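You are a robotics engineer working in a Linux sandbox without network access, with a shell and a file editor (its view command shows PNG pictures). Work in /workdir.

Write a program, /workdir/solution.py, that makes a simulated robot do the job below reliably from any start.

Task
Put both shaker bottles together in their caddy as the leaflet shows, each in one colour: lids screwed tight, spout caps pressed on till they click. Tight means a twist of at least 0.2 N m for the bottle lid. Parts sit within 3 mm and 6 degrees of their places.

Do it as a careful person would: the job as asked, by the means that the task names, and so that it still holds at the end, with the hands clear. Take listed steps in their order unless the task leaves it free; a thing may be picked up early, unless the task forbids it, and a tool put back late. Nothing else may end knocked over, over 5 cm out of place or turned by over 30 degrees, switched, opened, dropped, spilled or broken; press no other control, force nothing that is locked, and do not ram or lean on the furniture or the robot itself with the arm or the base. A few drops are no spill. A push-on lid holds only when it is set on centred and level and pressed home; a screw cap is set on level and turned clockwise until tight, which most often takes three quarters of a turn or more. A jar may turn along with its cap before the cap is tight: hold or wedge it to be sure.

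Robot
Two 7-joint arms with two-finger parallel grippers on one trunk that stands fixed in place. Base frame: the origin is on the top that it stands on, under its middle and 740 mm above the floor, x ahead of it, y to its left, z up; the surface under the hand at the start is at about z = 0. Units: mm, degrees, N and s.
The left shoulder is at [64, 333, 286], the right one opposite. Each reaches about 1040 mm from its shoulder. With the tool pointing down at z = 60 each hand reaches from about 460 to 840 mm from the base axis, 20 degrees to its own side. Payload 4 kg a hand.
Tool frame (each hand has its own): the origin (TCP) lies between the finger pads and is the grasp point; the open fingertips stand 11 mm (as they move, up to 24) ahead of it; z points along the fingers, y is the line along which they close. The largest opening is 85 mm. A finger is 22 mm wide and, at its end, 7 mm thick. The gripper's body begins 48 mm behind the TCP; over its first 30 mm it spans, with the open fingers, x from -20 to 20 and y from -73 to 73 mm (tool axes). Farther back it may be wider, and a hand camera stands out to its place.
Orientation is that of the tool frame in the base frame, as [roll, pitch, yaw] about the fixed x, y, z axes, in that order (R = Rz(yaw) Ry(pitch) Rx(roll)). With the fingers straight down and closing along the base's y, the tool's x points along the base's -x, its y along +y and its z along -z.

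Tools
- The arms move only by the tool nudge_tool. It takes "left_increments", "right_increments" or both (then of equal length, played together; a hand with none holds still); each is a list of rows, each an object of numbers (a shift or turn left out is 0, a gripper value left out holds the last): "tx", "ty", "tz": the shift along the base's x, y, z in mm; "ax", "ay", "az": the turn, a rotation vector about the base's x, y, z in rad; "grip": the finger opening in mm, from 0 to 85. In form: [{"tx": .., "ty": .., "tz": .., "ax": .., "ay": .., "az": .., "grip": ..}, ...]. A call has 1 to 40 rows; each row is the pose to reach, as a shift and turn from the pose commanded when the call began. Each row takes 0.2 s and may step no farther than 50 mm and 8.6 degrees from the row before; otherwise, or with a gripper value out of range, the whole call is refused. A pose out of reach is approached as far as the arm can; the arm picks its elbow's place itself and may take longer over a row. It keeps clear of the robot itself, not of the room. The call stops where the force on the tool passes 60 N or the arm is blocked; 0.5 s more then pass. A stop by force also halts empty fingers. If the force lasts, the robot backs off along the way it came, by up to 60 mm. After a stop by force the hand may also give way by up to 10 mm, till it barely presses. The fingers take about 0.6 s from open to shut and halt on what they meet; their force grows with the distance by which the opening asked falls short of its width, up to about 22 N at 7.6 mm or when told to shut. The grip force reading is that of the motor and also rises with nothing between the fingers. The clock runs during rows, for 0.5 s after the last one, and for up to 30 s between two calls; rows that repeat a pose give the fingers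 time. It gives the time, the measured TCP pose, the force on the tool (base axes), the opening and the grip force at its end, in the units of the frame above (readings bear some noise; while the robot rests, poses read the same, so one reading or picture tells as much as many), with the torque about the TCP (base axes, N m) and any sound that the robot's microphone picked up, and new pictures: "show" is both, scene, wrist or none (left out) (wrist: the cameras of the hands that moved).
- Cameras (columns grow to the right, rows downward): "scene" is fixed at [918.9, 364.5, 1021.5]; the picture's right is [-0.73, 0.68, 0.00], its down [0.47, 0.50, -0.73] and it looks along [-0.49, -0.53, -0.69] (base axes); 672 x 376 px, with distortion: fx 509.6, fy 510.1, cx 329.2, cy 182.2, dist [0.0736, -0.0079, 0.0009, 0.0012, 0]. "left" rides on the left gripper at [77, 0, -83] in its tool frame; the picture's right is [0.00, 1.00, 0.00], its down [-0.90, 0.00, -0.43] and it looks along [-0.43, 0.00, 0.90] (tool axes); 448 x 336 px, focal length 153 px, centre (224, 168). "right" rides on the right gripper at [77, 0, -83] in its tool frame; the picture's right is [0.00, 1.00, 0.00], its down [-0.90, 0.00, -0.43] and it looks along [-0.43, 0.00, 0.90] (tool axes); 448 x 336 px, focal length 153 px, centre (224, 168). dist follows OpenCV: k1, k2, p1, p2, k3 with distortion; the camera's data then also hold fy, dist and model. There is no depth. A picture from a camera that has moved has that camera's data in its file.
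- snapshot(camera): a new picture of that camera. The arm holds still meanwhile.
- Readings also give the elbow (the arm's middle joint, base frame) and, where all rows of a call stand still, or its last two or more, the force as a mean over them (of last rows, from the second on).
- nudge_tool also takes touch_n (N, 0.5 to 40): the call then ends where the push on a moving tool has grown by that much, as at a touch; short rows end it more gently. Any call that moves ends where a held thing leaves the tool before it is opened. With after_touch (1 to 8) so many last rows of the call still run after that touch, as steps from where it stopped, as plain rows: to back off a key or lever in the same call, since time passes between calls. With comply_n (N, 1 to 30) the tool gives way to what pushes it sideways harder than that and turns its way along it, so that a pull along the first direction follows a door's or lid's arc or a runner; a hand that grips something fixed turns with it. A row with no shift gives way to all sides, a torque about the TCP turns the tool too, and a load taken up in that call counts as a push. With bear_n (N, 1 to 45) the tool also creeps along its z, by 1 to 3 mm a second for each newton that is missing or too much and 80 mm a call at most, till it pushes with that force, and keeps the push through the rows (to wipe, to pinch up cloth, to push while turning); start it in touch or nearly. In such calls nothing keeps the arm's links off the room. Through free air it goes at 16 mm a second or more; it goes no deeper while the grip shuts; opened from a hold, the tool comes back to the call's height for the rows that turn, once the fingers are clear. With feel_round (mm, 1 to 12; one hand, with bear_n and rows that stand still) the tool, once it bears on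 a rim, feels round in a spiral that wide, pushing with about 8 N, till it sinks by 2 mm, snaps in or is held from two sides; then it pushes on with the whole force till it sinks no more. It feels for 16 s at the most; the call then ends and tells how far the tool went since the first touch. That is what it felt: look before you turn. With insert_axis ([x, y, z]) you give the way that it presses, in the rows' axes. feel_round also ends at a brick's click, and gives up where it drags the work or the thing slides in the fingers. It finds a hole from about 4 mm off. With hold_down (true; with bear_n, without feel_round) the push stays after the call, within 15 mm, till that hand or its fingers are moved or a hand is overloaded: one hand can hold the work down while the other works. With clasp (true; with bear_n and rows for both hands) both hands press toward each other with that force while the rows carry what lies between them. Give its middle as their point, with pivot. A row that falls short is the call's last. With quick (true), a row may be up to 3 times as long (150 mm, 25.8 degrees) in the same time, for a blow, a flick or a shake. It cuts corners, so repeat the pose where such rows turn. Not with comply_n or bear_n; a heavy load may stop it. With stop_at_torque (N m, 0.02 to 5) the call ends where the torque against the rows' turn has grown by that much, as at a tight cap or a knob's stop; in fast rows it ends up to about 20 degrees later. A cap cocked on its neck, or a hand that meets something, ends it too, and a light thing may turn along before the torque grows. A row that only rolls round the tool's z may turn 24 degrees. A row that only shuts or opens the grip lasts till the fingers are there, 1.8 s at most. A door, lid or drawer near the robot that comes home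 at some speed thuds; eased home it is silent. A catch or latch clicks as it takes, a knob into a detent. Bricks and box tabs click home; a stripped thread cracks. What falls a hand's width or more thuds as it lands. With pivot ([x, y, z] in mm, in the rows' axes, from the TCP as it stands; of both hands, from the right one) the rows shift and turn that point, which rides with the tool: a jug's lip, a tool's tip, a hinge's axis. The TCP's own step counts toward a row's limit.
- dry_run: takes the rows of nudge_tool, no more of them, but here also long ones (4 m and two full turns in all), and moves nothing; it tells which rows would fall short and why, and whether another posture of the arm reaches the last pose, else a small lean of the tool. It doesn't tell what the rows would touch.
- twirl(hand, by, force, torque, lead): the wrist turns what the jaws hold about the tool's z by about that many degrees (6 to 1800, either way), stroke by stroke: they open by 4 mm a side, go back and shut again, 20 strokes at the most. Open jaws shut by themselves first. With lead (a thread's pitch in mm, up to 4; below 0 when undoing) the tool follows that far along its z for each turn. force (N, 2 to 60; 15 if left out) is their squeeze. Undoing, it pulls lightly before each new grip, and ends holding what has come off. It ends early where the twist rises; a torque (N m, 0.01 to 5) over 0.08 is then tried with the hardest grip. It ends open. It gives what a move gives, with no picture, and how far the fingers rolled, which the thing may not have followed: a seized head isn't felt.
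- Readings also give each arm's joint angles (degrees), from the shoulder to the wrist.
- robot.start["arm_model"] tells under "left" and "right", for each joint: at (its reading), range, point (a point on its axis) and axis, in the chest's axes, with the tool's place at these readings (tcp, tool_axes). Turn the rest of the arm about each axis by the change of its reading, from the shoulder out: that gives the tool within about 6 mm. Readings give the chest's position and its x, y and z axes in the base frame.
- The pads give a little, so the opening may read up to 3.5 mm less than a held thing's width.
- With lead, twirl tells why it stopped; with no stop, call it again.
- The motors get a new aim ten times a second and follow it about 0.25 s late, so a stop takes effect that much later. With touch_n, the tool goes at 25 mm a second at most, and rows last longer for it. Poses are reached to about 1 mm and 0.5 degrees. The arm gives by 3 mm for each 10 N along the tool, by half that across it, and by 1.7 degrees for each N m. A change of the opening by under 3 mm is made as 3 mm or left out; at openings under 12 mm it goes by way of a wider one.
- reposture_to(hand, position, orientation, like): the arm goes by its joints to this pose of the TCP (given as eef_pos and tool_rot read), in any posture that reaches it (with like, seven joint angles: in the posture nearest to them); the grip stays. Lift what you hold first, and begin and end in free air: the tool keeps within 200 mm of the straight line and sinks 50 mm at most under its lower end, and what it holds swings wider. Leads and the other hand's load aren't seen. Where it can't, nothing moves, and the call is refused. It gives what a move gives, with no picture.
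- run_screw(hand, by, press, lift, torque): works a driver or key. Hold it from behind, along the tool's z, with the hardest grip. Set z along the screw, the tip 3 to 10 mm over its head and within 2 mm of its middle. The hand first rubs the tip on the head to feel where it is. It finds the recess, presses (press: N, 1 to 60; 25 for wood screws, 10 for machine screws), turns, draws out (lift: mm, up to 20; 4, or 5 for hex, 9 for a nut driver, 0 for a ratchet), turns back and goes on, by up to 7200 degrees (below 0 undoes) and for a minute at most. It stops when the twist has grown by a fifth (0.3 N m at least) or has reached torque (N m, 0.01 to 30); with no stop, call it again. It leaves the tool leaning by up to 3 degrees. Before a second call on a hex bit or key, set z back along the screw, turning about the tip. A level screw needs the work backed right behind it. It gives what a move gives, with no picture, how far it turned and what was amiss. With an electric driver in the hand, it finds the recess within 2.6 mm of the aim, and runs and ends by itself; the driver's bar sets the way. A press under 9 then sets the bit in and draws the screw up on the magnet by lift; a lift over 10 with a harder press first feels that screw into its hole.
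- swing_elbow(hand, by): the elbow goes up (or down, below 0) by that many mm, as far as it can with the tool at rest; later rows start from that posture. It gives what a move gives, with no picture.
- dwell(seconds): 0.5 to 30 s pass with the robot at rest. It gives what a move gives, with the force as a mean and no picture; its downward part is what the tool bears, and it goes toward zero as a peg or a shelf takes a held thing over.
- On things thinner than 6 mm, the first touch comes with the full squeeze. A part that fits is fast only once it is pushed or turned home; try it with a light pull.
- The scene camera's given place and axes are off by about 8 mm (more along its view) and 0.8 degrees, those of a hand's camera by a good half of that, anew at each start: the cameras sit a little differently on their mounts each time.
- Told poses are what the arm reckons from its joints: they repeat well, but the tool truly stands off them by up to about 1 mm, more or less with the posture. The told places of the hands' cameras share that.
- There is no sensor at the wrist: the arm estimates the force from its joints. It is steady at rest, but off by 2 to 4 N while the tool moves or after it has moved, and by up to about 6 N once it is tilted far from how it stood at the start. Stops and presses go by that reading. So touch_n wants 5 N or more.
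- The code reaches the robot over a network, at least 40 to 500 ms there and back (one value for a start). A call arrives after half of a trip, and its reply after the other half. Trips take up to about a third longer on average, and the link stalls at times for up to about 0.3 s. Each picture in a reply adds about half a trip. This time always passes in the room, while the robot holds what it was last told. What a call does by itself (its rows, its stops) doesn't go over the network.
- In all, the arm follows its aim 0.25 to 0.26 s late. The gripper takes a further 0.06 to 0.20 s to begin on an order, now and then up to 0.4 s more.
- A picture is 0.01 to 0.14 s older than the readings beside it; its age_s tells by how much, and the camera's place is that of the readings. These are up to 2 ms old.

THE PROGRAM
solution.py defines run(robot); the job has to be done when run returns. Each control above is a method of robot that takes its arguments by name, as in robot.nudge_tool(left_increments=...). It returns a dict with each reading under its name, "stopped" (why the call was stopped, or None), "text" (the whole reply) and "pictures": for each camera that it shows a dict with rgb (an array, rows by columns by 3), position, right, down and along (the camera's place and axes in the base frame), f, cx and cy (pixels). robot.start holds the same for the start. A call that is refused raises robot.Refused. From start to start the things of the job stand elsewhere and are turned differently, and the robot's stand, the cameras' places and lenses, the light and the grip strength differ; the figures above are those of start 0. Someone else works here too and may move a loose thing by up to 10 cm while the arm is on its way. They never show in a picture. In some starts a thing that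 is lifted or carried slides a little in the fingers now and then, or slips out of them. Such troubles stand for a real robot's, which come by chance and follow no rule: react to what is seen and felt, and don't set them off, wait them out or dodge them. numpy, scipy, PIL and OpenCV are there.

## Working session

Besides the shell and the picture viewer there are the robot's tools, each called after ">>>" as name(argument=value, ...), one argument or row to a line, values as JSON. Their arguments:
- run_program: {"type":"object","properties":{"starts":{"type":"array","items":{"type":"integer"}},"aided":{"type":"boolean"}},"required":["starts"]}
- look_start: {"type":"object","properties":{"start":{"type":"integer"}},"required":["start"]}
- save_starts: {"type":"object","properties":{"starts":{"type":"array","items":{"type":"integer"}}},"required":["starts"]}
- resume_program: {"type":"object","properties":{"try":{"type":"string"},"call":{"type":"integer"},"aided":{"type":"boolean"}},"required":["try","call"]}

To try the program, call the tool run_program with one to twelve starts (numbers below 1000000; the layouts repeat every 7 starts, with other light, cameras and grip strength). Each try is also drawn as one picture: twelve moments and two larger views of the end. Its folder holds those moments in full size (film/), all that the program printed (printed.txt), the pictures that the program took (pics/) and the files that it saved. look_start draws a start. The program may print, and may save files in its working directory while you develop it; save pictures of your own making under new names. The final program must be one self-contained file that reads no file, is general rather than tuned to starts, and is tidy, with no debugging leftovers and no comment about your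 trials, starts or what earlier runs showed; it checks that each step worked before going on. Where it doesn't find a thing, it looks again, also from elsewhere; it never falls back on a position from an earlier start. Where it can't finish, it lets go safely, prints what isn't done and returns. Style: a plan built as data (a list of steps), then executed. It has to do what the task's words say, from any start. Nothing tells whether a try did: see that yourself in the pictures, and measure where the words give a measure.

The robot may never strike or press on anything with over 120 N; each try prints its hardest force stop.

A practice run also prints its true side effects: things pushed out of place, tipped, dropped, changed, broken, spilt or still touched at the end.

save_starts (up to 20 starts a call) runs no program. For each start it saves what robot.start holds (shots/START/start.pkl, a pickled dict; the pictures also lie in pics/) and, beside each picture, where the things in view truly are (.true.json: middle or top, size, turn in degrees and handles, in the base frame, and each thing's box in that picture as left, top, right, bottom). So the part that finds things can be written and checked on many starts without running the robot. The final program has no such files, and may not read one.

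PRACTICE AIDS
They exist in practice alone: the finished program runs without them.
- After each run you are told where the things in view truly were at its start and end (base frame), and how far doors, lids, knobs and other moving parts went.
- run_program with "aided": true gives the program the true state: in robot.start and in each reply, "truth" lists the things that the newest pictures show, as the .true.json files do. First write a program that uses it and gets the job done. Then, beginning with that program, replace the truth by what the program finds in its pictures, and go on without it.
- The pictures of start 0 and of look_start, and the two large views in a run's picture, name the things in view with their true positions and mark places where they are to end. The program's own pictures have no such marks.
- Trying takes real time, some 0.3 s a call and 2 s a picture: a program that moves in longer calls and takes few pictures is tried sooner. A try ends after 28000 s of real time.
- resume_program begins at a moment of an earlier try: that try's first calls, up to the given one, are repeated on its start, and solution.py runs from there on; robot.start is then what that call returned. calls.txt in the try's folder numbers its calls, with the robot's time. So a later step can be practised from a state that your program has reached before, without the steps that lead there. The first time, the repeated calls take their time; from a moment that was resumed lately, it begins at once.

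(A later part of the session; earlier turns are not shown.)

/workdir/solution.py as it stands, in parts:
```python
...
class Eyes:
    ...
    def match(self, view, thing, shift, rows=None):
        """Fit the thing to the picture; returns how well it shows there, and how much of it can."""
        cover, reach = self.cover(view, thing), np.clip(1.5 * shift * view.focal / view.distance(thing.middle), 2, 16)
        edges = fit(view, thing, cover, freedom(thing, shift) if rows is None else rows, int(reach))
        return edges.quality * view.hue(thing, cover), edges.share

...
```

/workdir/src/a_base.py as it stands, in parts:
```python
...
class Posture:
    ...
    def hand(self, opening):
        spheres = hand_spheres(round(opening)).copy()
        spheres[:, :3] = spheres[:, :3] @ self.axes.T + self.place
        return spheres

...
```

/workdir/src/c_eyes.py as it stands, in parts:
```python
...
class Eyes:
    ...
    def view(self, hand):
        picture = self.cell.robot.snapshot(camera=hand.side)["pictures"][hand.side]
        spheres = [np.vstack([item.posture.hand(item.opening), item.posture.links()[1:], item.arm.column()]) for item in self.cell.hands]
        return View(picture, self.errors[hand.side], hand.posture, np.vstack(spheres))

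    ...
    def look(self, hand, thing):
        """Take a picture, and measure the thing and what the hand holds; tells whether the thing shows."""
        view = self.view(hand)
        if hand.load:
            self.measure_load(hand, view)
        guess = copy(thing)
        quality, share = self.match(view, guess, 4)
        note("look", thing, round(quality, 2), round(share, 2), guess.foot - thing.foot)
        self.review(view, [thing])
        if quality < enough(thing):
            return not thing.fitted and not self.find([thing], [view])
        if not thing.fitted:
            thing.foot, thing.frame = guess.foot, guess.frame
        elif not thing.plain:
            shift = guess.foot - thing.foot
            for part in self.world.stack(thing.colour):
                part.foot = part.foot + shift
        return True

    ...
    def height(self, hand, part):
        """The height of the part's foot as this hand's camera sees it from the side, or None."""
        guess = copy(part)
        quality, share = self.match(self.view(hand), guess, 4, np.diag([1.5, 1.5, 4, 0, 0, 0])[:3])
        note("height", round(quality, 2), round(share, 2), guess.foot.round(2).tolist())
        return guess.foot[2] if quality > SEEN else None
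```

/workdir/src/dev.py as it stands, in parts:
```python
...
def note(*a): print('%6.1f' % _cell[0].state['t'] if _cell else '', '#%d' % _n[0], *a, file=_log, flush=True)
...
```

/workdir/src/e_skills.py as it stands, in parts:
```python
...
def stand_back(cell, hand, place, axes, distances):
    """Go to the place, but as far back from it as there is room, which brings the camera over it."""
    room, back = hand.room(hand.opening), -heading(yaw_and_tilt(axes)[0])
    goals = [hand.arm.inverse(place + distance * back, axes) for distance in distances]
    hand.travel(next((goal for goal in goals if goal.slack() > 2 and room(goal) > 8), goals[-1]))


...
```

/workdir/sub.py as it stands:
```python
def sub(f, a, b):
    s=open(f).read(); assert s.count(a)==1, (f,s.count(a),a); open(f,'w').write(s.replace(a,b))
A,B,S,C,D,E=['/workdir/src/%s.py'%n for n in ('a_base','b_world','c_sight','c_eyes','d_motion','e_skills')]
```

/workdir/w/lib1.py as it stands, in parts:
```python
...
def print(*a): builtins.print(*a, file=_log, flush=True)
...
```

```bash
cd /workdir; cat src/d_motion.py
```

```text
# ---------------------------------------------------------------- moving

def between(start, end, step):
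    """Postures on the straight way of the joints, the last one included."""
    count = int(abs(end.joints - start.joints).max() / step) + 1
    return [start.arm.forward(joints) for joints in np.linspace(start.joints, end.joints, count + 1)[1:-1]] + [end]


def route(here, goal, room, detours=150):
    """Postures that lead clear to the goal: straight up, across by the joints, straight down."""
    def lifts(posture):
        found, least = [], min(room(posture) - 2, 4)
        for lift in range(0, 300, 25):
            raised = posture.shifted(lift * UP) if lift else posture
            distance = room(raised)
            if lift and (raised.slack() < min(0, posture.slack()) or distance < least):
                break
            if distance > 5:
                found.append((lift ** 2 + 3000 * max(15 - distance, 0), raised, min(distance - 2, 14)))
        return found

    def clear(start, end, need):
        count = int(abs(end.joints - start.joints).max() / 3) + 2
        steps = np.linspace(start.joints, end.joints, count + 1)[1:-1]
        return all(room(here.arm.forward(joints)) > need for first in (2, 0, 3, 1) for joints in steps[first::4])

    ends = sorted(product(lifts(here), lifts(goal)), key=lambda pair: pair[0][0] + pair[1][0])
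    for (_, start, first), (_, end, last) in ends:
        if clear(start, end, min(first, last)):
            return [start, end]
    chance = np.random.default_rng(0)
    for _ in range(detours if ends else 0):
        (_, start, first), (_, end, last) = ends[chance.integers(len(ends))]
        share = chance.uniform(0.2, 0.8, 7)
        via = here.arm.forward(share * start.joints + (1 - share) * end.joints + chance.normal(0, 15, 7))
        if via.slack() > 0 and via.place[2] < 550 and room(via) > 20 and clear(start, via, first) and clear(via, end, last):
            return [start, via, end]
    return None


class Hand:
    """One arm and its gripper: readings, straight moves and planned ways."""

    def __init__(self, cell, side):
        self.cell, self.side, self.arm = cell, side, cell.arms[side]
        self.load, self.parked = None, False

    def reading(self, name):
        return np.array(self.cell.state[f"{self.side}_{name}"], float)

    @property
    def place(self):
        return self.reading("eef_pos")

    @property
    def axes(self):
        return Rotation.from_euler("xyz", self.reading("tool_rot"), degrees=True).as_matrix()

    @property
    def opening(self):
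        return float(self.reading("gripper_width"))

    @property
    def posture(self):
        return replace(self.arm.forward(self.reading("joint angles")), place=self.place, axes=self.axes)

    def play(self, poses, grip=None, **options):
        """Play poses as rows; returns why the motion stopped early, or None."""
        self.parked = False
        for first in range(0, len(poses), 40):
            rows = []
            for place, axes in poses[first:first + 40]:
                row = dict(zip(("tx", "ty", "tz", "ax", "ay", "az"),
                               np.r_[place - self.place, rotvec(axes @ self.axes.T)].tolist()))
                rows.append(row if grip is None else dict(row, grip=float(grip)))
            stopped = self.cell.call("nudge_tool", **{f"{self.side}_increments": rows}, **options)
            if self.load and ("left the tool" in (stopped or "") or self.opening < 3):
                part, self.load = self.load[0], None
                part.foot, part.frame, part.disturbed = np.r_[self.place[:2], TRAY_FLOOR], np.eye(3), True
                raise Trouble(f"the {part} has slipped out of the fingers")
            if stopped:
                return stopped
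        return None

    def line(self, *goals, step=25.0, swing=6.0):
        """Poses from here through the goals, each a place and tool axes."""
        poses = [(self.place, self.axes)]
        for place, axes in goals:
            start, frame = poses[-1]
            spin = rotvec(axes @ frame.T)
            count = max(np.linalg.norm(place - start) / step, np.degrees(np.linalg.norm(spin)) / swing)
            for share in np.linspace(0, 1, int(count) + 2)[1:]:
                poses.append((start + share * (place - start), cv2.Rodrigues(share * spin)[0] @ frame))
        return poses[1:]

    def move(self, place, axes=None, step=25.0, grip=None, within=4.0):
        """Go straight through free air and make sure of having arrived."""
        axes = self.axes if axes is None else axes
        for _ in range(3):
            poses = self.line((place, axes), step=step)
            stopped = self.play(poses + poses[-1:], grip)
            if stopped:
                raise Trouble(f"the {self.side} arm was stopped: {stopped}")
            if np.linalg.norm(self.place - place) < within:
                return
        if np.linalg.norm(self.place - place) > 4:
            raise Trouble(f"the {self.side} arm falls short")

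    def feel(self, shift, force=7.0, step=3.0):
        """Go slowly by this shift until something is touched; returns the way that is left."""
        goal, axes = self.place + shift, self.axes
        for _ in range(4):
            before = self.place
            stopped = self.play(self.line((goal, axes), step=step), touch_n=force)
            if not stopped or (self.place - before) @ unit(shift) < 1:
                break
        return (goal - self.place) @ unit(shift)

    def grip(self, opening):
        self.play([(self.place, self.axes)] * 2, float(np.clip(opening, 0, 85)))
        return self.opening

    def release(self, by):
        part, self.load = self.load[0], None
        self.grip(part.width + by)

    def rise(self, by, step=20.0):
        self.move(self.place + by * UP, step=step)

    def spheres(self, posture, opening):
        """The hand and the rims of what it carries."""
        spheres = [posture.hand(opening)]
        if self.load:
            part, foot, axis = self.load
            ring = np.array([heading(angle) for angle in range(0, 360, 45)]) @ frame_of(axis).T
            for height in np.linspace(0, part.height, 3):
                points = (foot + height * axis + part.radius * ring) @ posture.axes.T + posture.place
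                spheres.append(np.c_[points, np.full(8, 2.0)])
        return np.vstack(spheres)

    def room(self, opening, other=None, without=()):
        """A function that gives a posture's least distance to the things and the other arm."""
        things = self.cell.world.room([*without, *(self.load or ())[:1]])
        other = other or self.cell.other(self).posture
        others = other.hand(70), other.links()

        def distance(posture):
            hand, links = self.spheres(posture, opening), posture.links()
            return min(things(np.vstack([hand, links[:7]])), apart((hand, links), others))
        return distance

    def travel(self, goal):
        """Go to a posture along a clear way."""
        self.follow(route(self.posture, goal, self.room(self.opening)))
        self.move(goal.place, goal.axes)

    def follow(self, stops):
        if stops is None:
            raise Trouble(f"no clear way for the {self.side} arm")
        if np.linalg.norm(stops[0].place - self.place) > 1:
            self.move(stops[0].place, step=20)
        for start, end in zip(stops, stops[1:]):
            change = abs(end.joints - start.joints)
            if self.load or change.max() < 20:
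                goals = [(item.place, item.axes) for item in between(start, end, 4)]
                stopped = self.play(self.line(*goals, step=30, swing=8))
            else:
                hops = between(start, end, 55 * change.max() / max(change[:4].max(), 1))
                stopped = next(filter(None, map(self.reposture, hops)), None)
            if stopped:
                raise Trouble(f"the {self.side} arm was stopped: {stopped}")

    def reposture(self, goal):
        self.parked = False
        orientation = Rotation.from_matrix(goal.axes).as_euler("xyz", degrees=True)
        try:
            return self.cell.call("reposture_to", hand=self.side, position=goal.place.tolist(),
                                  orientation=orientation.tolist(), like=goal.joints.tolist())
        except self.cell.robot.Refused:
            return self.play(self.line((goal.place, goal.axes)))

    def park(self):
        if not self.parked:
            self.travel(self.cell.rest(self))
            self.parked = True


class Cell:
    """The robot with its latest readings, and what it knows of the table."""

    def __init__(self, robot):
        self.robot, self.state, self.heard = robot, robot.start, ""
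        self.arms = {side: Arm(robot.start, side) for side in SIDES}
        self.world = World(self.arms)
        self.hands = [Hand(self, side) for side in SIDES]
        self.eyes, self.failures, self.chance = Eyes(self), 0, np.random.default_rng(0)

    def call(self, name, **arguments):
        self.state = getattr(self.robot, name)(**arguments)
        self.heard += str(self.state.get("heard") or "")
        return self.state["stopped"]

    def variation(self):
        """A chance cost that makes a new try go another way than those that failed."""
        return self.chance.uniform(0, 4 * self.failures)

    def other(self, hand):
        return self.hands[hand is self.hands[0]]

    def rest(self, hand):
        """A high posture out of the way: to the arm's own side if the work stands before it."""
        arm, caddy = hand.arm, self.world.caddy
        aside = caddy.foot is not None and np.linalg.norm((caddy.middle - arm.shoulder)[:2]) < 450
        yaw = -85 * arm.sign if aside else 0
        return arm.inverse(np.r_[arm.shoulder[:2], 340] + 380 * heading(yaw), attitude(yaw))

    def use(self, hand):
        self.other(hand).park()
        return hand
```

```bash
cd /workdir; cat src/e_skills.py
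```

```text
# ---------------------------------------------------------------- picking and placing

TILTS = (0, 8, -8, 15, -15, 22, -22, 30)
YAWS = range(-180, 180, 15)
VIEW_HEIGHT, HOLD_RISE = 65.0, 80.0


def grasp_place(part, foot, axes):
    """Where the TCP goes to hold the upright part with its foot here."""
    above, inset = {"bottle": (part.height - 44, 20), "ball": (6, 6), "grid": (12, 6)}.get(part.kind, (2.5, 6))
    ahead = axes[:, 2]
    tips = foot + (above + 11 * np.linalg.norm(ahead[:2])) * UP + inset * ahead * [1, 1, 0]
    return tips - reach_of_tips(part.width) * ahead


def fallen_grasp_place(part, height, axes):
    """Where the TCP goes to hold a fallen part at this height along its axis."""
    ahead = axes[:, 2]
    tips = part.foot + height * part.axis + 10 * ahead
    tips[2] = max(tips[2], TRAY_FLOOR + 3 + 11 * np.linalg.norm(ahead[:2]))
    return tips - reach_of_tips(part.width) * ahead


def upright_tilt(axis):
    """The tilt of the tool at which a part stands upright that has this axis in the fingers."""
    return np.degrees(np.arctan2(-axis[0], -axis[2]))


def stances(hand, place_for, tilt, openings, rise, without, yaws=YAWS):
    """The usable ways to stand at a spot with this tilt: (cost, roll, posture, opening)."""
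    found, cell, least = [], hand.cell, 0.5 if hand.load else 2.5
    rooms = [hand.room(opening, cell.rest(cell.other(hand)), without) for opening in openings]
    for yaw in yaws:
        axes = attitude(yaw, tilt)
        low = hand.arm.inverse(place_for(axes), axes)
        if low.slack() < least or (high := low.shifted(rise * UP)).slack() < least:
            continue
        roll, slack = wrap(yaw - hand.arm.outward(low.place)), min(low.slack(), high.slack())
        column = low, replace(low, place=low.place + 20 * UP)
        for opening, room in zip(openings, rooms):
            near, far = min(map(room, column)), room(high)
            if near > least / 2 and far > 6 + least:
                cost = abs(roll) / 12 + 1.5 * max(8 - slack, 0) + 2 * max(5 - near, 0) + max(15 - far, 0)
                found.append((cost + (openings[0] - opening) / 2 + cell.variation(), roll, low, opening))
    return found


def seat_stances(hand, part, place_for, tilt):
    world = hand.cell.world
    return stances(hand, place_for, tilt, (part.width + 10,), ENTRY_DEPTH[part.kind] + VIEW_HEIGHT,
                   [part, world.support(part), *world.stack(part.colour)])


def openings_for(part):
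    return min(part.width + 22, 85), part.width + 10


def grasps(cell, part):
    """Ways to take an upright part that also serve at its seat: (cost, hand, posture, opening)."""
    least = np.inf
    for higher, tilt, hand in product((0, 7), TILTS, cell.hands):
        foot, seat = part.foot + higher * UP, cell.world.seat(part) + higher * UP
        puts = 6 * higher + abs(tilt) < least and seat_stances(hand, part, partial(grasp_place, part, seat), tilt)
        picks = puts and stances(hand, partial(grasp_place, part, foot), tilt, openings_for(part), 110, [part])
        for cost, roll, posture, opening in picks or ():
            cost += 6 * higher + abs(tilt) + min(put[0] + abs(roll - put[1]) / 6 for put in puts)
            least = min(least, cost)
            yield cost, hand, posture, opening


def righting_grasps(cell, part):
    """Ways to take a fallen part across its axis so that the wrist can turn it upright."""
    yaws = bearing(part.axis) + np.array([0, 180]) if abs(part.axis[2]) < 0.97 else YAWS
    heights = {"bottle": (part.height - 32, part.height / 2, 22), "grid": (2,)}.get(part.kind, (8,))
    for height, tilt, hand in product(heights, range(-64, 45, 9), cell.hands):
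        place_for = partial(fallen_grasp_place, part, height)
        for cost, _, posture, opening in stances(hand, place_for, tilt, openings_for(part), 90, [], yaws):
            cost += abs(tilt) / 4 + abs(upright_tilt(part.axis @ posture.axes) + 15) + heights[0] - height
            yield cost, hand, posture, opening


def cheapest(ways, aim):
    """The way that costs least, without its cost."""
    if not ways:
        raise Trouble(f"no way to {aim}")
    return min(ways, key=lambda way: way[0])[1:]


def stays(cell, hand, thing, within):
    """Look at the thing, and for it if it has gone; tells whether it is about where it was thought to be."""
    before = np.array([thing.foot, thing.top])
    if cell.eyes.look(hand, thing):
        return np.linalg.norm([thing.foot, thing.top] - before, axis=1).max() < within
    if thing.fitted or not cell.eyes.search(thing):
        raise Trouble(f"the {thing} is not to be seen")
    return False


def fetch(cell, part):
    """Take the part; returns the hand that holds it."""
    for _ in range(6):
        ways = list((grasps if part.upright else righting_grasps)(cell, part))
        part.disturbed |= not ways
        hand, pick, opening = cheapest(ways, f"take the {part}")
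        tips = pick.place[2] - reach_of_tips(opening) - 11 * abs(pick.axes[2, 0])
        offset, clear = pick.place - part.foot, (max(item[-1] for item in part.blocks()) + 8 - tips) * UP
        cell.use(hand).grip(opening)
        hand.travel(pick.shifted(clear + 55 * UP))
        if not stays(cell, hand, part, 8):
            continue
        hand.move(part.foot + offset + clear, pick.axes, step=12)
        if not stays(cell, hand, part, 4):
            continue
        hand.move(part.foot + offset + clear, pick.axes, within=0.8)
        if hand.feel(part.foot + offset - hand.place, force=6) > 2 or abs(hand.grip(0) - part.width + 1) > 3.5:
            hand.grip(opening)
            hand.rise(clear[2] + 20)
            raise Trouble(f"the fingers did not get hold of the {part}")
        hand.load = part, (part.foot - hand.place) @ hand.axes * [1, 0, 1], unit(part.axis @ hand.axes * [1, 0, 1])
        return hand
    raise Trouble(f"the {part} does not stay where it was seen")


def resting_tilts(part, axis):
    """The tool's tilts at which to set the part down, the best first; a bottle that would topple is laid flat."""
    upright = upright_tilt(axis)
    tilts = list(dict.fromkeys(np.clip(upright, [-85, -75, -66, -55, -40, -20], [50, 42, 35, 28, 20, 10])))
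    if part.kind == "bottle":
        return [tilt for tilt in tilts if abs(tilt - upright) < 16] + [upright - np.copysign(90, upright)]
    return tilts


def resting_place(cell, hand):
    """A free spot for the held part, and the posture that has it just over that spot."""
    part, foot, axis = hand.load
    points = np.vstack(part.pieces) @ frame_of(axis).T + foot

    def place_for(spot, axes):
        return spot - np.r_[(axes @ points.mean(axis=0))[:2], (points @ axes[2]).min() - 4]

    yaws = yaw_and_tilt(hand.axes)[0] + np.arange(0, 360, 30)
    for tilt, spot in product(resting_tilts(part, axis), cell.world.free_spots(part)):
        if found := stances(hand, partial(place_for, spot), tilt, (part.width + 12,), 60, [part], yaws):
            return spot, cheapest(found, f"set the {part} down")[1]
    raise Trouble(f"no room to set the {part} down")


def set_down(cell, hand):
    part, (spot, put) = hand.load[0], resting_place(cell, hand)
    cell.use(hand).travel(put.shifted(40 * UP))
    hand.feel(-50 * UP, force=5)
    hand.release(12)
    part.foot, part.frame, part.disturbed = spot, np.eye(3), True
    hand.rise(60, step=10)


def stand_back(cell, hand, place, axes, distances):
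    """Go to the place, but as far back from it as there is room, which brings the camera over it."""
    room, back = hand.room(hand.opening), -heading(yaw_and_tilt(axes)[0])
    goals = [hand.arm.inverse(place + distance * back, axes) for distance in distances]
    hand.travel(next((goal for goal in goals if goal.slack() > 2 and room(goal) > 8), goals[-1]))


def lower(cell, hand, yaw):
    """Lower the held part onto its seat, trying round about if it lands on the rim."""
    part, foot, axis = hand.load
    axes, depth = attitude(yaw, upright_tilt(axis)), ENTRY_DEPTH[part.kind]
    aim = cell.world.seat(part) - axes @ foot
    hand.move(np.r_[aim[:2], hand.place[2]], axes)
    offsets = [size * heading(angle + 30 * size) for size in (1.3, 2.6) for angle in range(0, 360, 60)]
    for place in aim + np.array([np.zeros(3), *offsets]):
        hand.move(place + (depth + 7) * UP, axes, step=15, within=0.6)
        short = hand.feel(place - 4 * UP - hand.place) - 4
        note("lower", part, place - aim, "short", round(short, 1))
        if short < max(min(depth / 2, 9), 3.5):
            return
        hand.rise(5)
    raise Trouble(f"the {part} does not go into its place")


def insert(cell, hand):
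    """Carry the held part to its seat, let it go there and see that it sits."""
    world, part = cell.world, hand.load[0]
    cell.heard = ""
    for _ in range(4):
        seat, (_, foot, axis) = world.seat(part), hand.load
        now = wrap(yaw_and_tilt(hand.axes)[0] - hand.arm.outward(hand.place))
        puts = seat_stances(hand, part, lambda axes: seat - axes @ foot, upright_tilt(axis))
        put, = cheapest([(cost + abs(roll - now) / 6, put) for cost, roll, put, _ in puts], f"place the {part}")
        cell.use(hand)
        stand_back(cell, hand, put.place + (ENTRY_DEPTH[part.kind] + VIEW_HEIGHT) * UP, put.axes, (30, 15, 0))
        if stays(cell, hand, world.support(part), 8) and np.linalg.norm(world.seat(part) - seat) < 8:
            break
    else:
        raise Trouble(f"the {world.support(part)} does not stay where it was seen")
    lower(cell, hand, yaw_and_tilt(put.axes)[0])
    hand.release(6 if part.kind in ("ball", "grid") else 12)
    world.set_in(part)
    hand.rise(85 if part.kind == "bottle" else 55)
    hand.grip(85)
    check_seated(cell, hand, part)


def check_seated(cell, hand, part):
    """Look at the part in its seat; if it does not show there, make sure that it lies nowhere else."""
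    stand_back(cell, hand, hand.place, hand.axes, (60, 40, 20, 0))
    if not cell.eyes.look(hand, part):
        part.fitted = False
        if cell.eyes.search(part):
            raise Trouble(f"the {part} is not in its place")
        cell.world.set_in(part)


def install(cell, part):
    """Fetch a part and set it into its place; one that has fallen over is first stood up."""
    for _ in range(5):
        if part.fitted:
            return
        if part.disturbed and not cell.eyes.search(part):
            raise Trouble(f"the {part} is not to be seen")
        hand = fetch(cell, part)
        (insert if part.upright else set_down)(cell, hand)
    raise Trouble(f"the {part} does not stand up")


# ---------------------------------------------------------------- screwing and pressing

def turning_ways(hand, lid, room):
    """The ways to swing the seated lid to and fro: (distance, merit, spheres, yaw, tilt, posture above)."""
    opening, foot = lid.width + 12, hand.cell.world.seat(lid) - LID_TRAVEL * UP
    for tilt in (0, 8, -8, 15, -15, 22, -22, 29, -29):
        ring = []
        for yaw in range(0, 360, 10):
            low = hand.arm.inverse(grasp_place(lid, foot, attitude(yaw, tilt)), attitude(yaw, tilt))
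            ring.append((low, room(low.hand(opening)) if low.slack() > 2 else 0))
        for index in range(36):
            sweep, distances = zip(*[ring[(index + step) % 36] for step in range(-2, 3)])
            if min(distances) < 4 or np.ptp([posture.joints[6] for posture in sweep]) > 150:
                continue
            above = sweep[-1].shifted(60 * UP)
            slack = min(posture.slack() for posture in (*sweep, above))
            if slack > 2:
                body = [np.vstack(spheres) for spheres in zip(*[(item.hand(opening), item.links()) for item in sweep[::2]])]
                stretch = max(50 - min(posture.joints[3] for posture in sweep), 0)
                yield min(distances), min(slack, 9) / 3 - abs(tilt) / 5 - stretch / 3, body, 10 * index, tilt, above


def holding_ways(hand, bottle, room):
    """The ways to hold the bottle from the side: (distance, merit, spheres, posture)."""
    stack = np.array([block(bottle.foot, bottle.top[2] + 16, bottle.radius + 1)])
    for yaw, tilt, drop, swivel in product(range(0, 360, 10), (-85, -78, -70, 58), (48, 40), range(-60, 61, 30)):
        axes = attitude(yaw, tilt)
        posture = hand.arm.inverse(bottle.top - drop * UP - 8 * axes[:, 2], axes, swivel)
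        if posture.slack() < 4 or (above := posture.shifted(HOLD_RISE * UP)).slack() < 4:
            continue
        distance = min(room(np.vstack([item.hand(bottle.width + 22), item.links()[:9]])) for item in (posture, above))
        if distance > 4 and clearance(posture.hand(bottle.width + 22), stack) > 4:
            merit = min(posture.slack(), above.slack(), 15) / 3 - abs(swivel) / 30
            yield distance, merit - hand.cell.variation(), (posture.hand(bottle.width), posture.links()), posture


def choose_screwing(cell, bottle, lid):
    """The hand that holds the bottle, its posture, and the other hand's yaw, tilt and posture above the lid."""
    room, pairs = cell.world.room(cell.world.stack(bottle.colour)), []
    for holder in cell.hands:
        turns = list(turning_ways(cell.other(holder), lid, room))
        for hold, turning in product(holding_ways(holder, bottle, room) if turns else (), turns):
            near = np.array([hold[0], turning[0], apart(hold[2], turning[2]), (gap(hold[2][1], turning[2][1]) - 30) / 2])
            if near.min() > 4:
                pairs.append((hold[1] + turning[1] - (120 / near).sum(), holder, hold[3], *turning[3:]))
    for _, holder, hold, yaw, tilt, above in sorted(pairs, key=lambda pair: -pair[0])[:40]:
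        turner = cell.other(holder)
        if (route(cell.rest(turner), above, turner.room(lid.width + 12, hold), 40) and
                route(cell.rest(holder), hold.shifted(HOLD_RISE * UP), holder.room(bottle.width + 22, cell.rest(turner)), 40)):
            return holder, hold, yaw, tilt, above
    raise Trouble(f"no room for two hands at the {bottle}")


def turn_tight(cell, holder, lid, yaw, tilt):
    """Turn the lid clockwise, stroke by stroke, until it is down and sinks no more under the slipping fingers."""
    turner, tight, heights = cell.other(holder), cell.world.seat(lid)[2] - LID_TRAVEL, []
    for _ in range(28):
        if (height := cell.eyes.height(holder, lid)) is not None:
            heights.append(height)
            lid.foot[2] = np.clip(height, tight, tight + LID_TRAVEL)
            if len(heights) > 3 and heights[-4] - height < 0.5 and height < tight + LID_TRAVEL / 2:
                return True
        sweep = [(grasp_place(lid, lid.foot, axes), axes) for axes in (attitude(yaw - angle, tilt) for angle in range(-20, 21, 5))]
        turner.move(*sweep[0], within=0.8)
        if abs(turner.grip(0) - lid.width + 1) > 4:
            raise Trouble(f"the fingers did not get hold of the {lid}")
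        turner.play(sweep[1:], stop_at_torque=0.75)
        done = wrap(yaw + 20 - yaw_and_tilt(turner.axes)[0])
        note("stroke", round(done), turner.reading("wrist_torque"), holder.reading("wrist_torque"), turner.reading("contact_force"))
        turner.grip(lid.width + 12)
        turner.play(turner.line(*sweep[:max(round(done / 5), 1)][::-1], swing=8))
    return False


def screw(cell, lid):
    """Hold the bottle with one hand and turn the lid with the other until it is tight."""
    install(cell, lid)
    bottle = cell.world.support(lid)
    holder, hold, yaw, tilt, above = choose_screwing(cell, bottle, lid)
    note("screw", holder.side, yaw_and_tilt(hold.axes), hold.swivel, hold.place, "turner", yaw, tilt)
    turner, planned = cell.other(holder), bottle.foot.copy()
    cell.use(holder).grip(bottle.width + 22)
    holder.travel(hold.shifted(HOLD_RISE * UP))
    holder.move(hold.place + (bottle.foot - planned) + HOLD_RISE * UP, hold.axes, step=12, within=0.8)
    if holder.feel(-HOLD_RISE * UP, force=8, step=5) > 3 or abs(holder.grip(0) - bottle.width + 1) > 4:
        raise Trouble(f"the fingers did not get hold of the {bottle}")
    turner.grip(lid.width + 12)
    turner.travel(above)
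    if not stays(cell, turner, lid, 8):
        raise Trouble(f"the {lid} has moved")
    turner.move(grasp_place(lid, lid.foot, above.axes) + 25 * UP, above.axes, step=12, within=0.7)
    if turner.feel(-25 * UP) > 2:
        raise Trouble(f"the fingers do not get round the {lid}")
    tight = turn_tight(cell, holder, lid, yaw, tilt)
    turner.rise(25)
    turner.move(above.place, above.axes)
    holder.grip(bottle.width + 22)
    turner.park()
    holder.rise(HOLD_RISE, step=12)
    if not tight:
        lid.fitted = lid.foot[2] < cell.world.seat(lid)[2] - LID_TRAVEL / 3
        raise Trouble(f"the {lid} does not screw down")
    lid.foot[2] = cell.world.seat(lid)[2] - LID_TRAVEL


def press(cell, cap):
    """Press the cap on with the closed fingertips until it clicks."""
    def place_for(axes):
        edge = 9 * axes[:, 0] * -np.sign(round(axes[2, 0], 2))
        return cap.top - reach_of_tips(0) * axes[:, 2] - edge

    install(cell, cap)
    ways = [(cost + abs(tilt) + 8 * hand.parked, hand, posture) for hand, tilt in product(cell.hands, TILTS)
            for cost, _, posture, _ in stances(hand, place_for, tilt, (0,), 50, [cap])]
    hand, posture = cheapest(ways, f"press the {cap}")
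    cell.use(hand).travel(posture.shifted(50 * UP))
    hand.grip(0)
    hand.move(place_for(posture.axes) + 8 * UP, posture.axes, step=10, within=0.7)
    touched = hand.feel(-14 * UP) > 0.5
    for force in (20, 32, 45) if touched else ():
        hand.play([(hand.place, hand.axes)] * 8, bear_n=force)
        note("press", force, hand.place, hand.reading("contact_force"), cell.heard)
        if "snap" in cell.heard:
            break
    hand.rise(55)
    hand.grip(85)
    check_seated(cell, hand, cap)
    if "snap" not in cell.heard:
        raise Trouble(f"the {cap} has not clicked")


# ---------------------------------------------------------------- the job

def survey(cell):
    cell.eyes.survey()


def withdraw(cell):
    for hand in cell.hands:
        hand.park()


def let_go(cell):
    """Set down what is held, open the fingers and lift the hands clear, the upper one first."""
    for hand in sorted(cell.hands, key=lambda hand: -hand.place[2]):
        with suppress(Trouble, cell.robot.Refused):
            if hand.load:
                set_down(cell, hand)
            elif hand.room(hand.opening)(hand.posture) < 10:
                hand.grip(hand.opening + 14)
                hand.rise(HOLD_RISE, step=10)
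            hand.park()


# The leaflet's steps in their order; within a step either colour may go first.
PLAN = [
    ("find all parts", survey, None),
    ("stand the bottles in the caddy", install, "bottle"),
    ("put a mixing ball into each bottle", install, "ball"),
    ("set the strainer grids in", install, "grid"),
    ("screw the lids tight", screw, "lid"),
    ("press the spout caps on", press, "cap"),
    ("take the hands away", withdraw, None),
]


def carry_out(cell, skill, kind):
    """Do one step of the plan, starting afresh after a mishap; returns the parts for which it is not done."""
    pending = [[cell.world.parts[kind, colour]] for colour in BOTTLE_RADIUS] if kind else [[]]
    cell.failures = 0
    while pending and cell.failures < 6:
        try:
            checkpoint(cell, skill, pending[0])
            skill(cell, *pending[0])
            pending, cell.failures = pending[1:], 0
        except (Trouble, cell.robot.Refused) as trouble:
            print(f"Mishap: {trouble}")
            note("TROUBLE", trouble)
            let_go(cell)
            cell.failures += 1
            if cell.failures % 2 == 0:
                pending.reverse()
    return pending


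def run(robot):
    cell = Cell(robot)
    for index, (_, skill, kind) in enumerate(PLAN):
        if pending := carry_out(cell, skill, kind):
            parts = "".join(f" ({part})" for parts in pending for part in parts)
            print("Not done: " + "; ".join([PLAN[index][0] + parts, *(step[0] for step in PLAN[index + 1:])]))
            return
    print("Both shakers stand assembled in the caddy.")
```

```bash
cd /workdir; cat > final.py <<'EOF'
import ast, re
src = ''.join(open(f'src/{n}.py').read() for n in ('a_base','b_world','c_sight','c_eyes','d_motion','e_skills'))
out = [l for l in src.split('\n') if not re.match(r'\s*(note|checkpoint)\(', l)]
text = '\n'.join(out)
tree = ast.parse(text)
open('solution.py','w').write(text)
names = {n.id for n in ast.walk(tree) if isinstance(n, ast.Name) and isinstance(n.ctx, ast.Load)} | {n.attr for n in ast.walk(tree) if isinstance(n, ast.Attribute)}
for n in ast.walk(tree):
    if isinstance(n, (ast.FunctionDef, ast.ClassDef)) and n.name not in names and not n.name.startswith('__') and n.name != 'run': print('unused def', n.name)
    if isinstance(n, (ast.Import, ast.ImportFrom)):
        for a in n.names:
            if (a.asname or a.name) not in names: print('unused import', a.name)
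    if isinstance(n, ast.FunctionDef):
        loads = {m.id for m in ast.walk(n) if isinstance(m, ast.Name) and isinstance(m.ctx, ast.Load)}
        for m in ast.walk(n):
            if isinstance(m, ast.Name) and isinstance(m.ctx, ast.Store) and m.id not in loads and m.id != '_': print('unused local', n.name, m.id)
        for a in n.args.args:
            if a.arg not in loads and a.arg not in ('self',): print('unused arg', n.name, a.arg)
for n in tree.body:
    if isinstance(n, ast.Assign):
        for m in ast.walk(n):
            if isinstance(m, ast.Name) and isinstance(m.ctx, ast.Store) and m.id not in names: print('unused global', m.id)
print(len(out), 'lines; longest', max(map(len, out)))
EOF
python final.py; grep -n "note\|checkpoint" solution.py; cp -r src w/src_ctx6a
```

```text
unused arg stand_back cell
unused local look share
unused local height share
1529 lines; longest 139
```

```bash
cd /workdir; grep -v "   \. " runs/025_start33/log.txt | cut -c1-220 | sed -n '1,140p'
```

```text
   0.0 #0 STEP 0 survey
  33.5 #17 found lid tray 0.85 [285.3  54.8   0. ] [0. 0. 1.]
  33.5 #17 found bottle tray 0.83 [ 280.6 -592.9    0. ] [0. 0. 1.]
  33.5 #17 found caddy 0.73 [ 218.8 -318.6    0. ] [0. 0. 1.]
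  33.5 #17 found teal lid 0.86 [205.8  93.8   4. ] [0. 0. 1.]
  33.5 #17 found teal grid 0.85 [295.7   8.5   4. ] [0. 0. 1.]
  33.5 #17 found yellow grid 0.84 [290.7  96.    4. ] [0. 0. 1.]
  33.5 #17 found yellow lid 0.82 [206.9   3.7   4. ] [0. 0. 1.]
  33.5 #17 found yellow cap 0.81 [372.9   9.1   4. ] [0. 0. 1.]
  33.5 #17 found teal cap 0.74 [366.3  95.7   4. ] [0. 0. 1.]
  33.5 #17 found yellow bottle 0.66 [ 231.6 -639.1    4. ] [0. 0. 1.]
  33.5 #17 found teal bottle 0.6 [ 230.6 -547.7    4. ] [0. 0. 1.]
  76.9 #35 calibrated left [-0.04, 4.88, -0.29, -0.3, 0.27, 0.59, -0.13] 4 8 0.21
 120.8 #57 calibrated right [2.29, 2.16, 5.1, -0.05, -0.32, 0.29, -0.12] 6 11 0.21
 120.8 #57 found ball for the yellow bottle 0.67 [ 336.5 -546.5    4. ] [0. 0. 1.]
 120.8 #57 found ball for the teal bottle 0.48 [ 340.7 -638.5    4. ] [0. 0. 1.]
 120.8 #57 STEP 1 install yellow bottle
 120.8 #57 SPOIL yellow bottle
 138.7 #63 look yellow bottle 0.66 1.0 [-0.9  1.   0. ]
 138.7 #63 LOOK True yellow bottle err [-1.   0.2  0. ] tilt 0/0.0 
 140.6 #65 look yellow bottle 0.57 1.0 [ 0.4 -0.5  0. ]
 140.6 #65 LOOK True yellow bottle err [-0.7 -0.3  0. ] tilt 0/0.0 
 168.1 #77 SPOILT
 181.3 #84 found yellow bottle 0.54 [ 232.  -645.8   28.7] [0.9 0.5 0. ]
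 181.3 #84 SEARCH True yellow bottle err [-0.9  0.2 -1.2] tilt 90/89.9 [ 232.  -645.8   28.7] [0.88, 0.48, 0.0] True
 186.9 #88 look yellow bottle 0.69 1.0 [ 0.8 -0.7  0.9]
 186.9 #88 LOOK True yellow bottle err [-0.6  0.4 -0.5] tilt 90/90.1 
 188.8 #90 look yellow bottle 0.6 1.0 [-0.9  1.5 -0.1]
 188.8 #90 LOOK True yellow bottle err [-1.   0.9 -0.7] tilt 90/90.2 
 234.9 #109 found yellow bottle 0.71 [ 240.  -617.8    3.4] [-0. -0.  1.]
 234.9 #109 SEARCH True yellow bottle err [-0.   0.2  0. ] tilt 0/0.0 [ 240.  -617.8    4. ] [0.0, 0.0, 1.0] False
 241.7 #113 look yellow bottle 0.58 1.0 [-0.1  0.4  0. ]
 241.7 #113 LOOK True yellow bottle err [-0.1  0.6  0. ] tilt 0/0.0 
 243.6 #115 look yellow bottle 0.53 1.0 [-0.4 -0.2  0. ]
 243.6 #115 doubt ball for the teal bottle 0.0 1.0
 243.6 #115 found ball for the teal bottle 0.6 [ 339.7 -634.8    4. ] [0. 0. 1.]
 243.6 #115 LOOK True yellow bottle err [-0.5  0.4  0. ] tilt 0/0.0 
 259.4 #123 load yellow bottle [(np.float64(0.62), [0.2, 0.1, 0.3], np.float64(-0.1)), (np.float64(0.64), [-0.3, -0.0, 0.8], np.float64(-0.8)), (np.float64(0.5), [-1.2, 0.2, 6.9], np.float64(-2.6))]
 259.4 #123 look caddy 0.81 0.99 [0.9 1.4 0. ]
 259.4 #123 LOOK True caddy err [0.2 0.  0. ] tilt 0/0.0 yaw 0.5 | HELD yellow bottle err [-1.1 -0.7 -0.1] tilt 0/0.1
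 267.4 #128 lower yellow bottle [0. 0. 0.] short -0.4
 275.1 #134 look yellow bottle 0.85 1.0 [-0.4  1.3  0. ]
 275.1 #134 LOOK True yellow bottle err [-0.   0.1  0. ] tilt 0/0.0 
 275.1 #134 STEP 2 install teal bottle
 275.1 #134 SPOIL teal bottle
 282.1 #139 look teal bottle 0.87 1.0 [ 0.2 -0.2  0. ]
 282.1 #139 LOOK True teal bottle err [-0.3 -0.9  0. ] tilt 0/0.0 
 283.9 #141 look teal bottle 0.79 1.0 [0.3 0.3 0. ]
 283.9 #141 LOOK True teal bottle err [-0.  -0.6  0. ] tilt 0/0.0 
 308.1 #151 SPOILT
 326.9 #159 found teal bottle 0.81 [ 283.8 -591.4   33.2] [-1.  -0.3 -0. ]
 326.9 #159 SEARCH True teal bottle err [-1.3  0.   0. ] tilt 90/90.2 [ 283.8 -591.4   33.2] [-0.97, -0.25, -0.0] True
 335.3 #163 look teal bottle 0.64 1.0 [0.2 1.3 0.2]
 335.3 #163 LOOK True teal bottle err [-1.   0.7  0.7] tilt 90/89.8 
 337.2 #165 look teal bottle 0.68 1.0 [ 0.6 -1.1 -0.2]
 337.2 #165 LOOK True teal bottle err [-0.6  0.3  0.3] tilt 90/90.0 
 375.7 #181 found teal bottle 0.63 [ 239.6 -591.7  119.4] [ 0. -0. -1.]
 375.7 #181 SEARCH True teal bottle err [ 0.8 -0.9 -0.6] tilt 0/179.8 [ 239.6 -591.7  119.4] [0.0, -0.0, -1.0] True
 383.9 #185 look teal bottle 0.69 0.98 [-1.4  2.  -0.1]
 383.9 #185 LOOK True teal bottle err [-0.2 -0.6 -0.7] tilt 0/178.1 
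 385.8 #187 look teal bottle 0.63 1.0 [-2.5  2.5  0.4]
 385.8 #187 LOOK True teal bottle err [-1.3  0.8 -0.2] tilt 0/176.5 
 397.7 #192 TROUBLE the fingers did not get hold of the teal bottle
 401.0 #194 STEP 2 install teal bottle
 412.1 #200 found teal bottle 0.62 [ 238.6 -592.   119.7] [-0. -0. -1.]
 412.1 #200 SEARCH True teal bottle err [-0.8 -1.2 -0.3] tilt 0/179.6 [ 238.6 -592.   119.7] [-0.01, -0.0, -1.0] True
 420.1 #204 look teal bottle 0.69 0.95 [-0.4  2.4 -0.4]
 420.1 #204 LOOK True teal bottle err [-0.3 -0.8 -0.6] tilt 0/177.9 
 421.9 #206 look teal bottle 0.57 1.0 [-2.8  3.2  0. ]
 421.9 #206 LOOK True teal bottle err [-1.5  1.3 -0.5] tilt 0/176.3 
 426.9 #210 look teal bottle 0.72 0.87 [ 0.4 -1.8 -0.9]
 426.9 #210 LOOK True teal bottle err [-0.7 -0.1 -1.3] tilt 0/176.3 
 428.8 #212 look teal bottle 0.68 1.0 [-1.1  1.4  1.1]
 428.8 #212 LOOK True teal bottle err [-1.3  1.  -0.2] tilt 0/175.8 
 479.3 #232 found teal bottle 0.79 [ 262.  -551.9   33.2] [-0.7 -0.7 -0. ]
 479.3 #232 SEARCH True teal bottle err [-0.7 -0.3 -0.1] tilt 90/90.3 [ 262.  -551.9   33.2] [-0.7, -0.71, -0.01] True
 487.5 #236 look teal bottle 0.65 1.0 [ 1.1 -0.8 -0.1]
 487.5 #236 LOOK True teal bottle err [-0.3 -0.4  0.4] tilt 90/89.6 
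 489.4 #238 look teal bottle 0.65 1.0 [ 1.9 -1.4 -0.4]
 489.4 #238 LOOK True teal bottle err [ 0.8 -1.   0.1] tilt 90/89.6 
 535.7 #257 found teal bottle 0.66 [ 240.3 -592.1  119.4] [ 0. -0. -1.]
 535.7 #257 SEARCH True teal bottle err [ 0.7 -1.4 -0.6] tilt 0/179.5 [ 240.3 -592.1  119.4] [0.01, -0.0, -1.0] True
 544.2 #261 look teal bottle 0.69 1.0 [-0.6  2.7 -0.5]
 544.2 #261 LOOK True teal bottle err [ 0.1 -0.5 -1.1] tilt 0/177.8 
 546.0 #263 look teal bottle 0.57 1.0 [-2.8  2.3  0.7]
 546.0 #263 LOOK True teal bottle err [-0.8  0.9 -0.4] tilt 0/176.2 
 557.8 #268 TROUBLE the fingers did not get hold of the teal bottle
 561.0 #270 STEP 2 install teal bottle
 571.9 #276 found teal bottle 0.63 [ 240.7 -591.9  119.4] [-0. -0. -1.]
 571.9 #276 SEARCH True teal bottle err [ 0.7 -1.  -0.6] tilt 0/179.9 [ 240.7 -591.9  119.4] [-0.0, -0.0, -1.0] True
 580.3 #280 look teal bottle 0.7 0.96 [-0.3  2.1  0. ]
 580.3 #280 LOOK True teal bottle err [ 0.3 -0.7 -0.6] tilt 0/178.1 
 582.1 #282 look teal bottle 0.67 1.0 [-0.6  1.5  0.3]
 582.1 #282 LOOK True teal bottle err [-0.1  0.3 -0.3] tilt 0/177.6 
 631.9 #301 found teal bottle 0.81 [ 249.9 -548.5   32.8] [-0.3 -1.   0. ]
 631.9 #301 SEARCH True teal bottle err [-0.9 -0.6 -0. ] tilt 90/89.8 [ 249.9 -548.5   32.8] [-0.25, -0.97, 0.0] True
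 639.3 #305 look teal bottle 0.67 1.0 [ 0.  -0.1  0.5]
 639.3 #305 LOOK True teal bottle err [-0.6 -0.7  0.9] tilt 90/89.4 
 641.2 #307 look teal bottle 0.69 1.0 [-0.2  0.1  0.1]
 641.2 #307 LOOK True teal bottle err [-0.7 -0.7  0.8] tilt 90/89.7 
 681.0 #325 found teal bottle 0.63 [ 239.6 -592.4  119.5] [-0. -0. -1.]
 681.0 #325 SEARCH True teal bottle err [-0.2 -0.6 -0.4] tilt 0/179.2 [ 239.6 -592.4  119.5] [-0.01, -0.0, -1.0] True
 690.2 #329 look teal bottle 0.71 0.94 [ 0.4  2.1 -0.5]
 690.2 #329 LOOK True teal bottle err [-0.2 -0.4 -0.9] tilt 0/177.6 
 692.1 #331 look teal bottle 0.7 1.0 [0.2 1.5 0.7]
 692.1 #331 LOOK True teal bottle err [ 0.1  0.5 -0.2] tilt 0/177.1 
 737.2 #351 found teal bottle 0.78 [ 197.  -606.7   33.2] [ 1.   0.3 -0. ]
 737.2 #351 SEARCH True teal bottle err [ 0.  -0.5  0.2] tilt 90/90.0 [ 197.  -606.7   33.2] [0.97, 0.26, -0.0] True
 743.1 #355 look teal bottle 0.64 1.0 [0.4 1.4 0.2]
 743.1 #355 LOOK True teal bottle err [0.6 0.5 0.7] tilt 90/89.7 
 745.0 #357 look teal bottle 0.75 1.0 [ 0.4 -0.6  0.3]
 745.0 #357 LOOK True teal bottle err [0.9 0.2 0.7] tilt 90/90.0 
 789.1 #375 found teal bottle 0.63 [ 240.6 -591.5  119.2] [ 0.  0. -1.]
 789.1 #375 SEARCH True teal bottle err [ 0.7 -1.5 -0.8] tilt 0/179.9 [ 240.6 -591.5  119.2] [0.0, 0.0, -1.0] True
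 797.7 #379 look teal bottle 0.72 0.94 [-0.   2.6  0.1]
 797.7 #379 LOOK True teal bottle err [ 0.3 -1.2 -0.7] tilt 0/177.7 
 799.5 #381 look teal bottle 0.68 1.0 [-0.9  1.6  0.2]
 799.5 #381 LOOK True teal bottle err [-0.1 -0.2 -0.4] tilt 0/177.2 
 830.0 #392 TROUBLE the teal bottle does not stand up
 842.0 #397 STEP 2 install teal bottle
 852.9 #403 found teal bottle 0.82 [ 271.5 -562.3   32.8] [-0.7 -0.7  0. ]
 852.9 #403 SEARCH True teal bottle err [-1.  -0.8  0. ] tilt 90/89.8 [ 271.5 -562.3   32.8] [-0.7, -0.71, 0.0] True
 860.4 #407 look teal bottle 0.72 1.0 [0.7 0.1 0.1]
 860.4 #407 LOOK True teal bottle err [-0.6 -0.4  0.3] tilt 90/89.6 
 862.3 #409 look teal bottle 0.74 1.0 [ 0.5 -0.7 -0.6]
 862.3 #409 LOOK True teal bottle err [-0.2 -0.9 -0.2] tilt 90/89.5 
 908.3 #428 found teal bottle 0.64 [ 238.7 -592.   119.5] [ 0. -0. -1.]
 908.3 #428 SEARCH True teal bottle err [ 0.1 -1.  -0.5] tilt 0/179.6 [ 238.7 -592.   119.5] [0.01, -0.0, -1.0] True
 916.5 #432 look teal bottle 0.73 0.99 [-0.2  1.8 -0.2]
 916.5 #432 LOOK True teal bottle err [-0.4 -1.  -0.7] tilt 0/178.2 
 918.4 #434 look teal bottle 0.63 1.0 [-2.8  2.9  0.3]
 918.4 #434 LOOK True teal bottle err [-1.5  0.7 -0.4] tilt 0/176.6 
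 923.2 #438 look teal bottle 0.76 0.89 [ 1.2 -0.2 -0.8]
 923.2 #438 LOOK True teal bottle err [-0.9  0.  -1.2] tilt 0/176.5 
 925.1 #440 look teal bottle 0.69 1.0 [-1.5  0.2  0.9]
 925.1 #440 LOOK True teal bottle err [-1.5  0.4 -0.2] tilt 0/176.2 
 968.9 #459 found teal bottle 0.79 [ 195.6 -595.    32.8] [1. 0. 0.]
 968.9 #459 SEARCH True teal bottle err [-0.4 -0.7 -0. ] tilt 90/89.8 [ 195.6 -595.    32.8] [1.0, 0.01, 0.0] True
 974.7 #463 look teal bottle 0.67 1.0 [ 1.  -0.3  0.6]
 974.7 #463 LOOK True teal bottle err [ 0.6 -0.8  1. ] tilt 90/89.4 
```

```bash
cd /workdir; python - <<'EOF'
from sub import *
sub(E,"def stand_back(cell, hand, place","def stand_back(hand, place")
sub(E,"stand_back(cell, hand, put.place","stand_back(hand, put.place")
sub(E,"stand_back(cell, hand, hand.place","stand_back(hand, hand.place")
sub(C,"""        quality, share = self.match(view, guess, 4)
        note("look", thing, round(quality, 2), round(share, 2), guess.foot - thing.foot)""","""        quality, _ = self.match(view, guess, 4)
        note("look", thing, round(quality, 2), round(_, 2), guess.foot - thing.foot)""")
sub(C,"""        quality, share = self.match(self.view(hand), guess, 4, np.diag([1.5, 1.5, 4, 0, 0, 0])[:3])
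        note("height", round(quality, 2), round(share, 2),""","""        quality, _ = self.match(self.view(hand), guess, 4, np.diag([1.5, 1.5, 4, 0, 0, 0])[:3])
        note("height", round(quality, 2), round(_, 2),""")
EOF
python final.py
```

```text
1529 lines; longest 139
```

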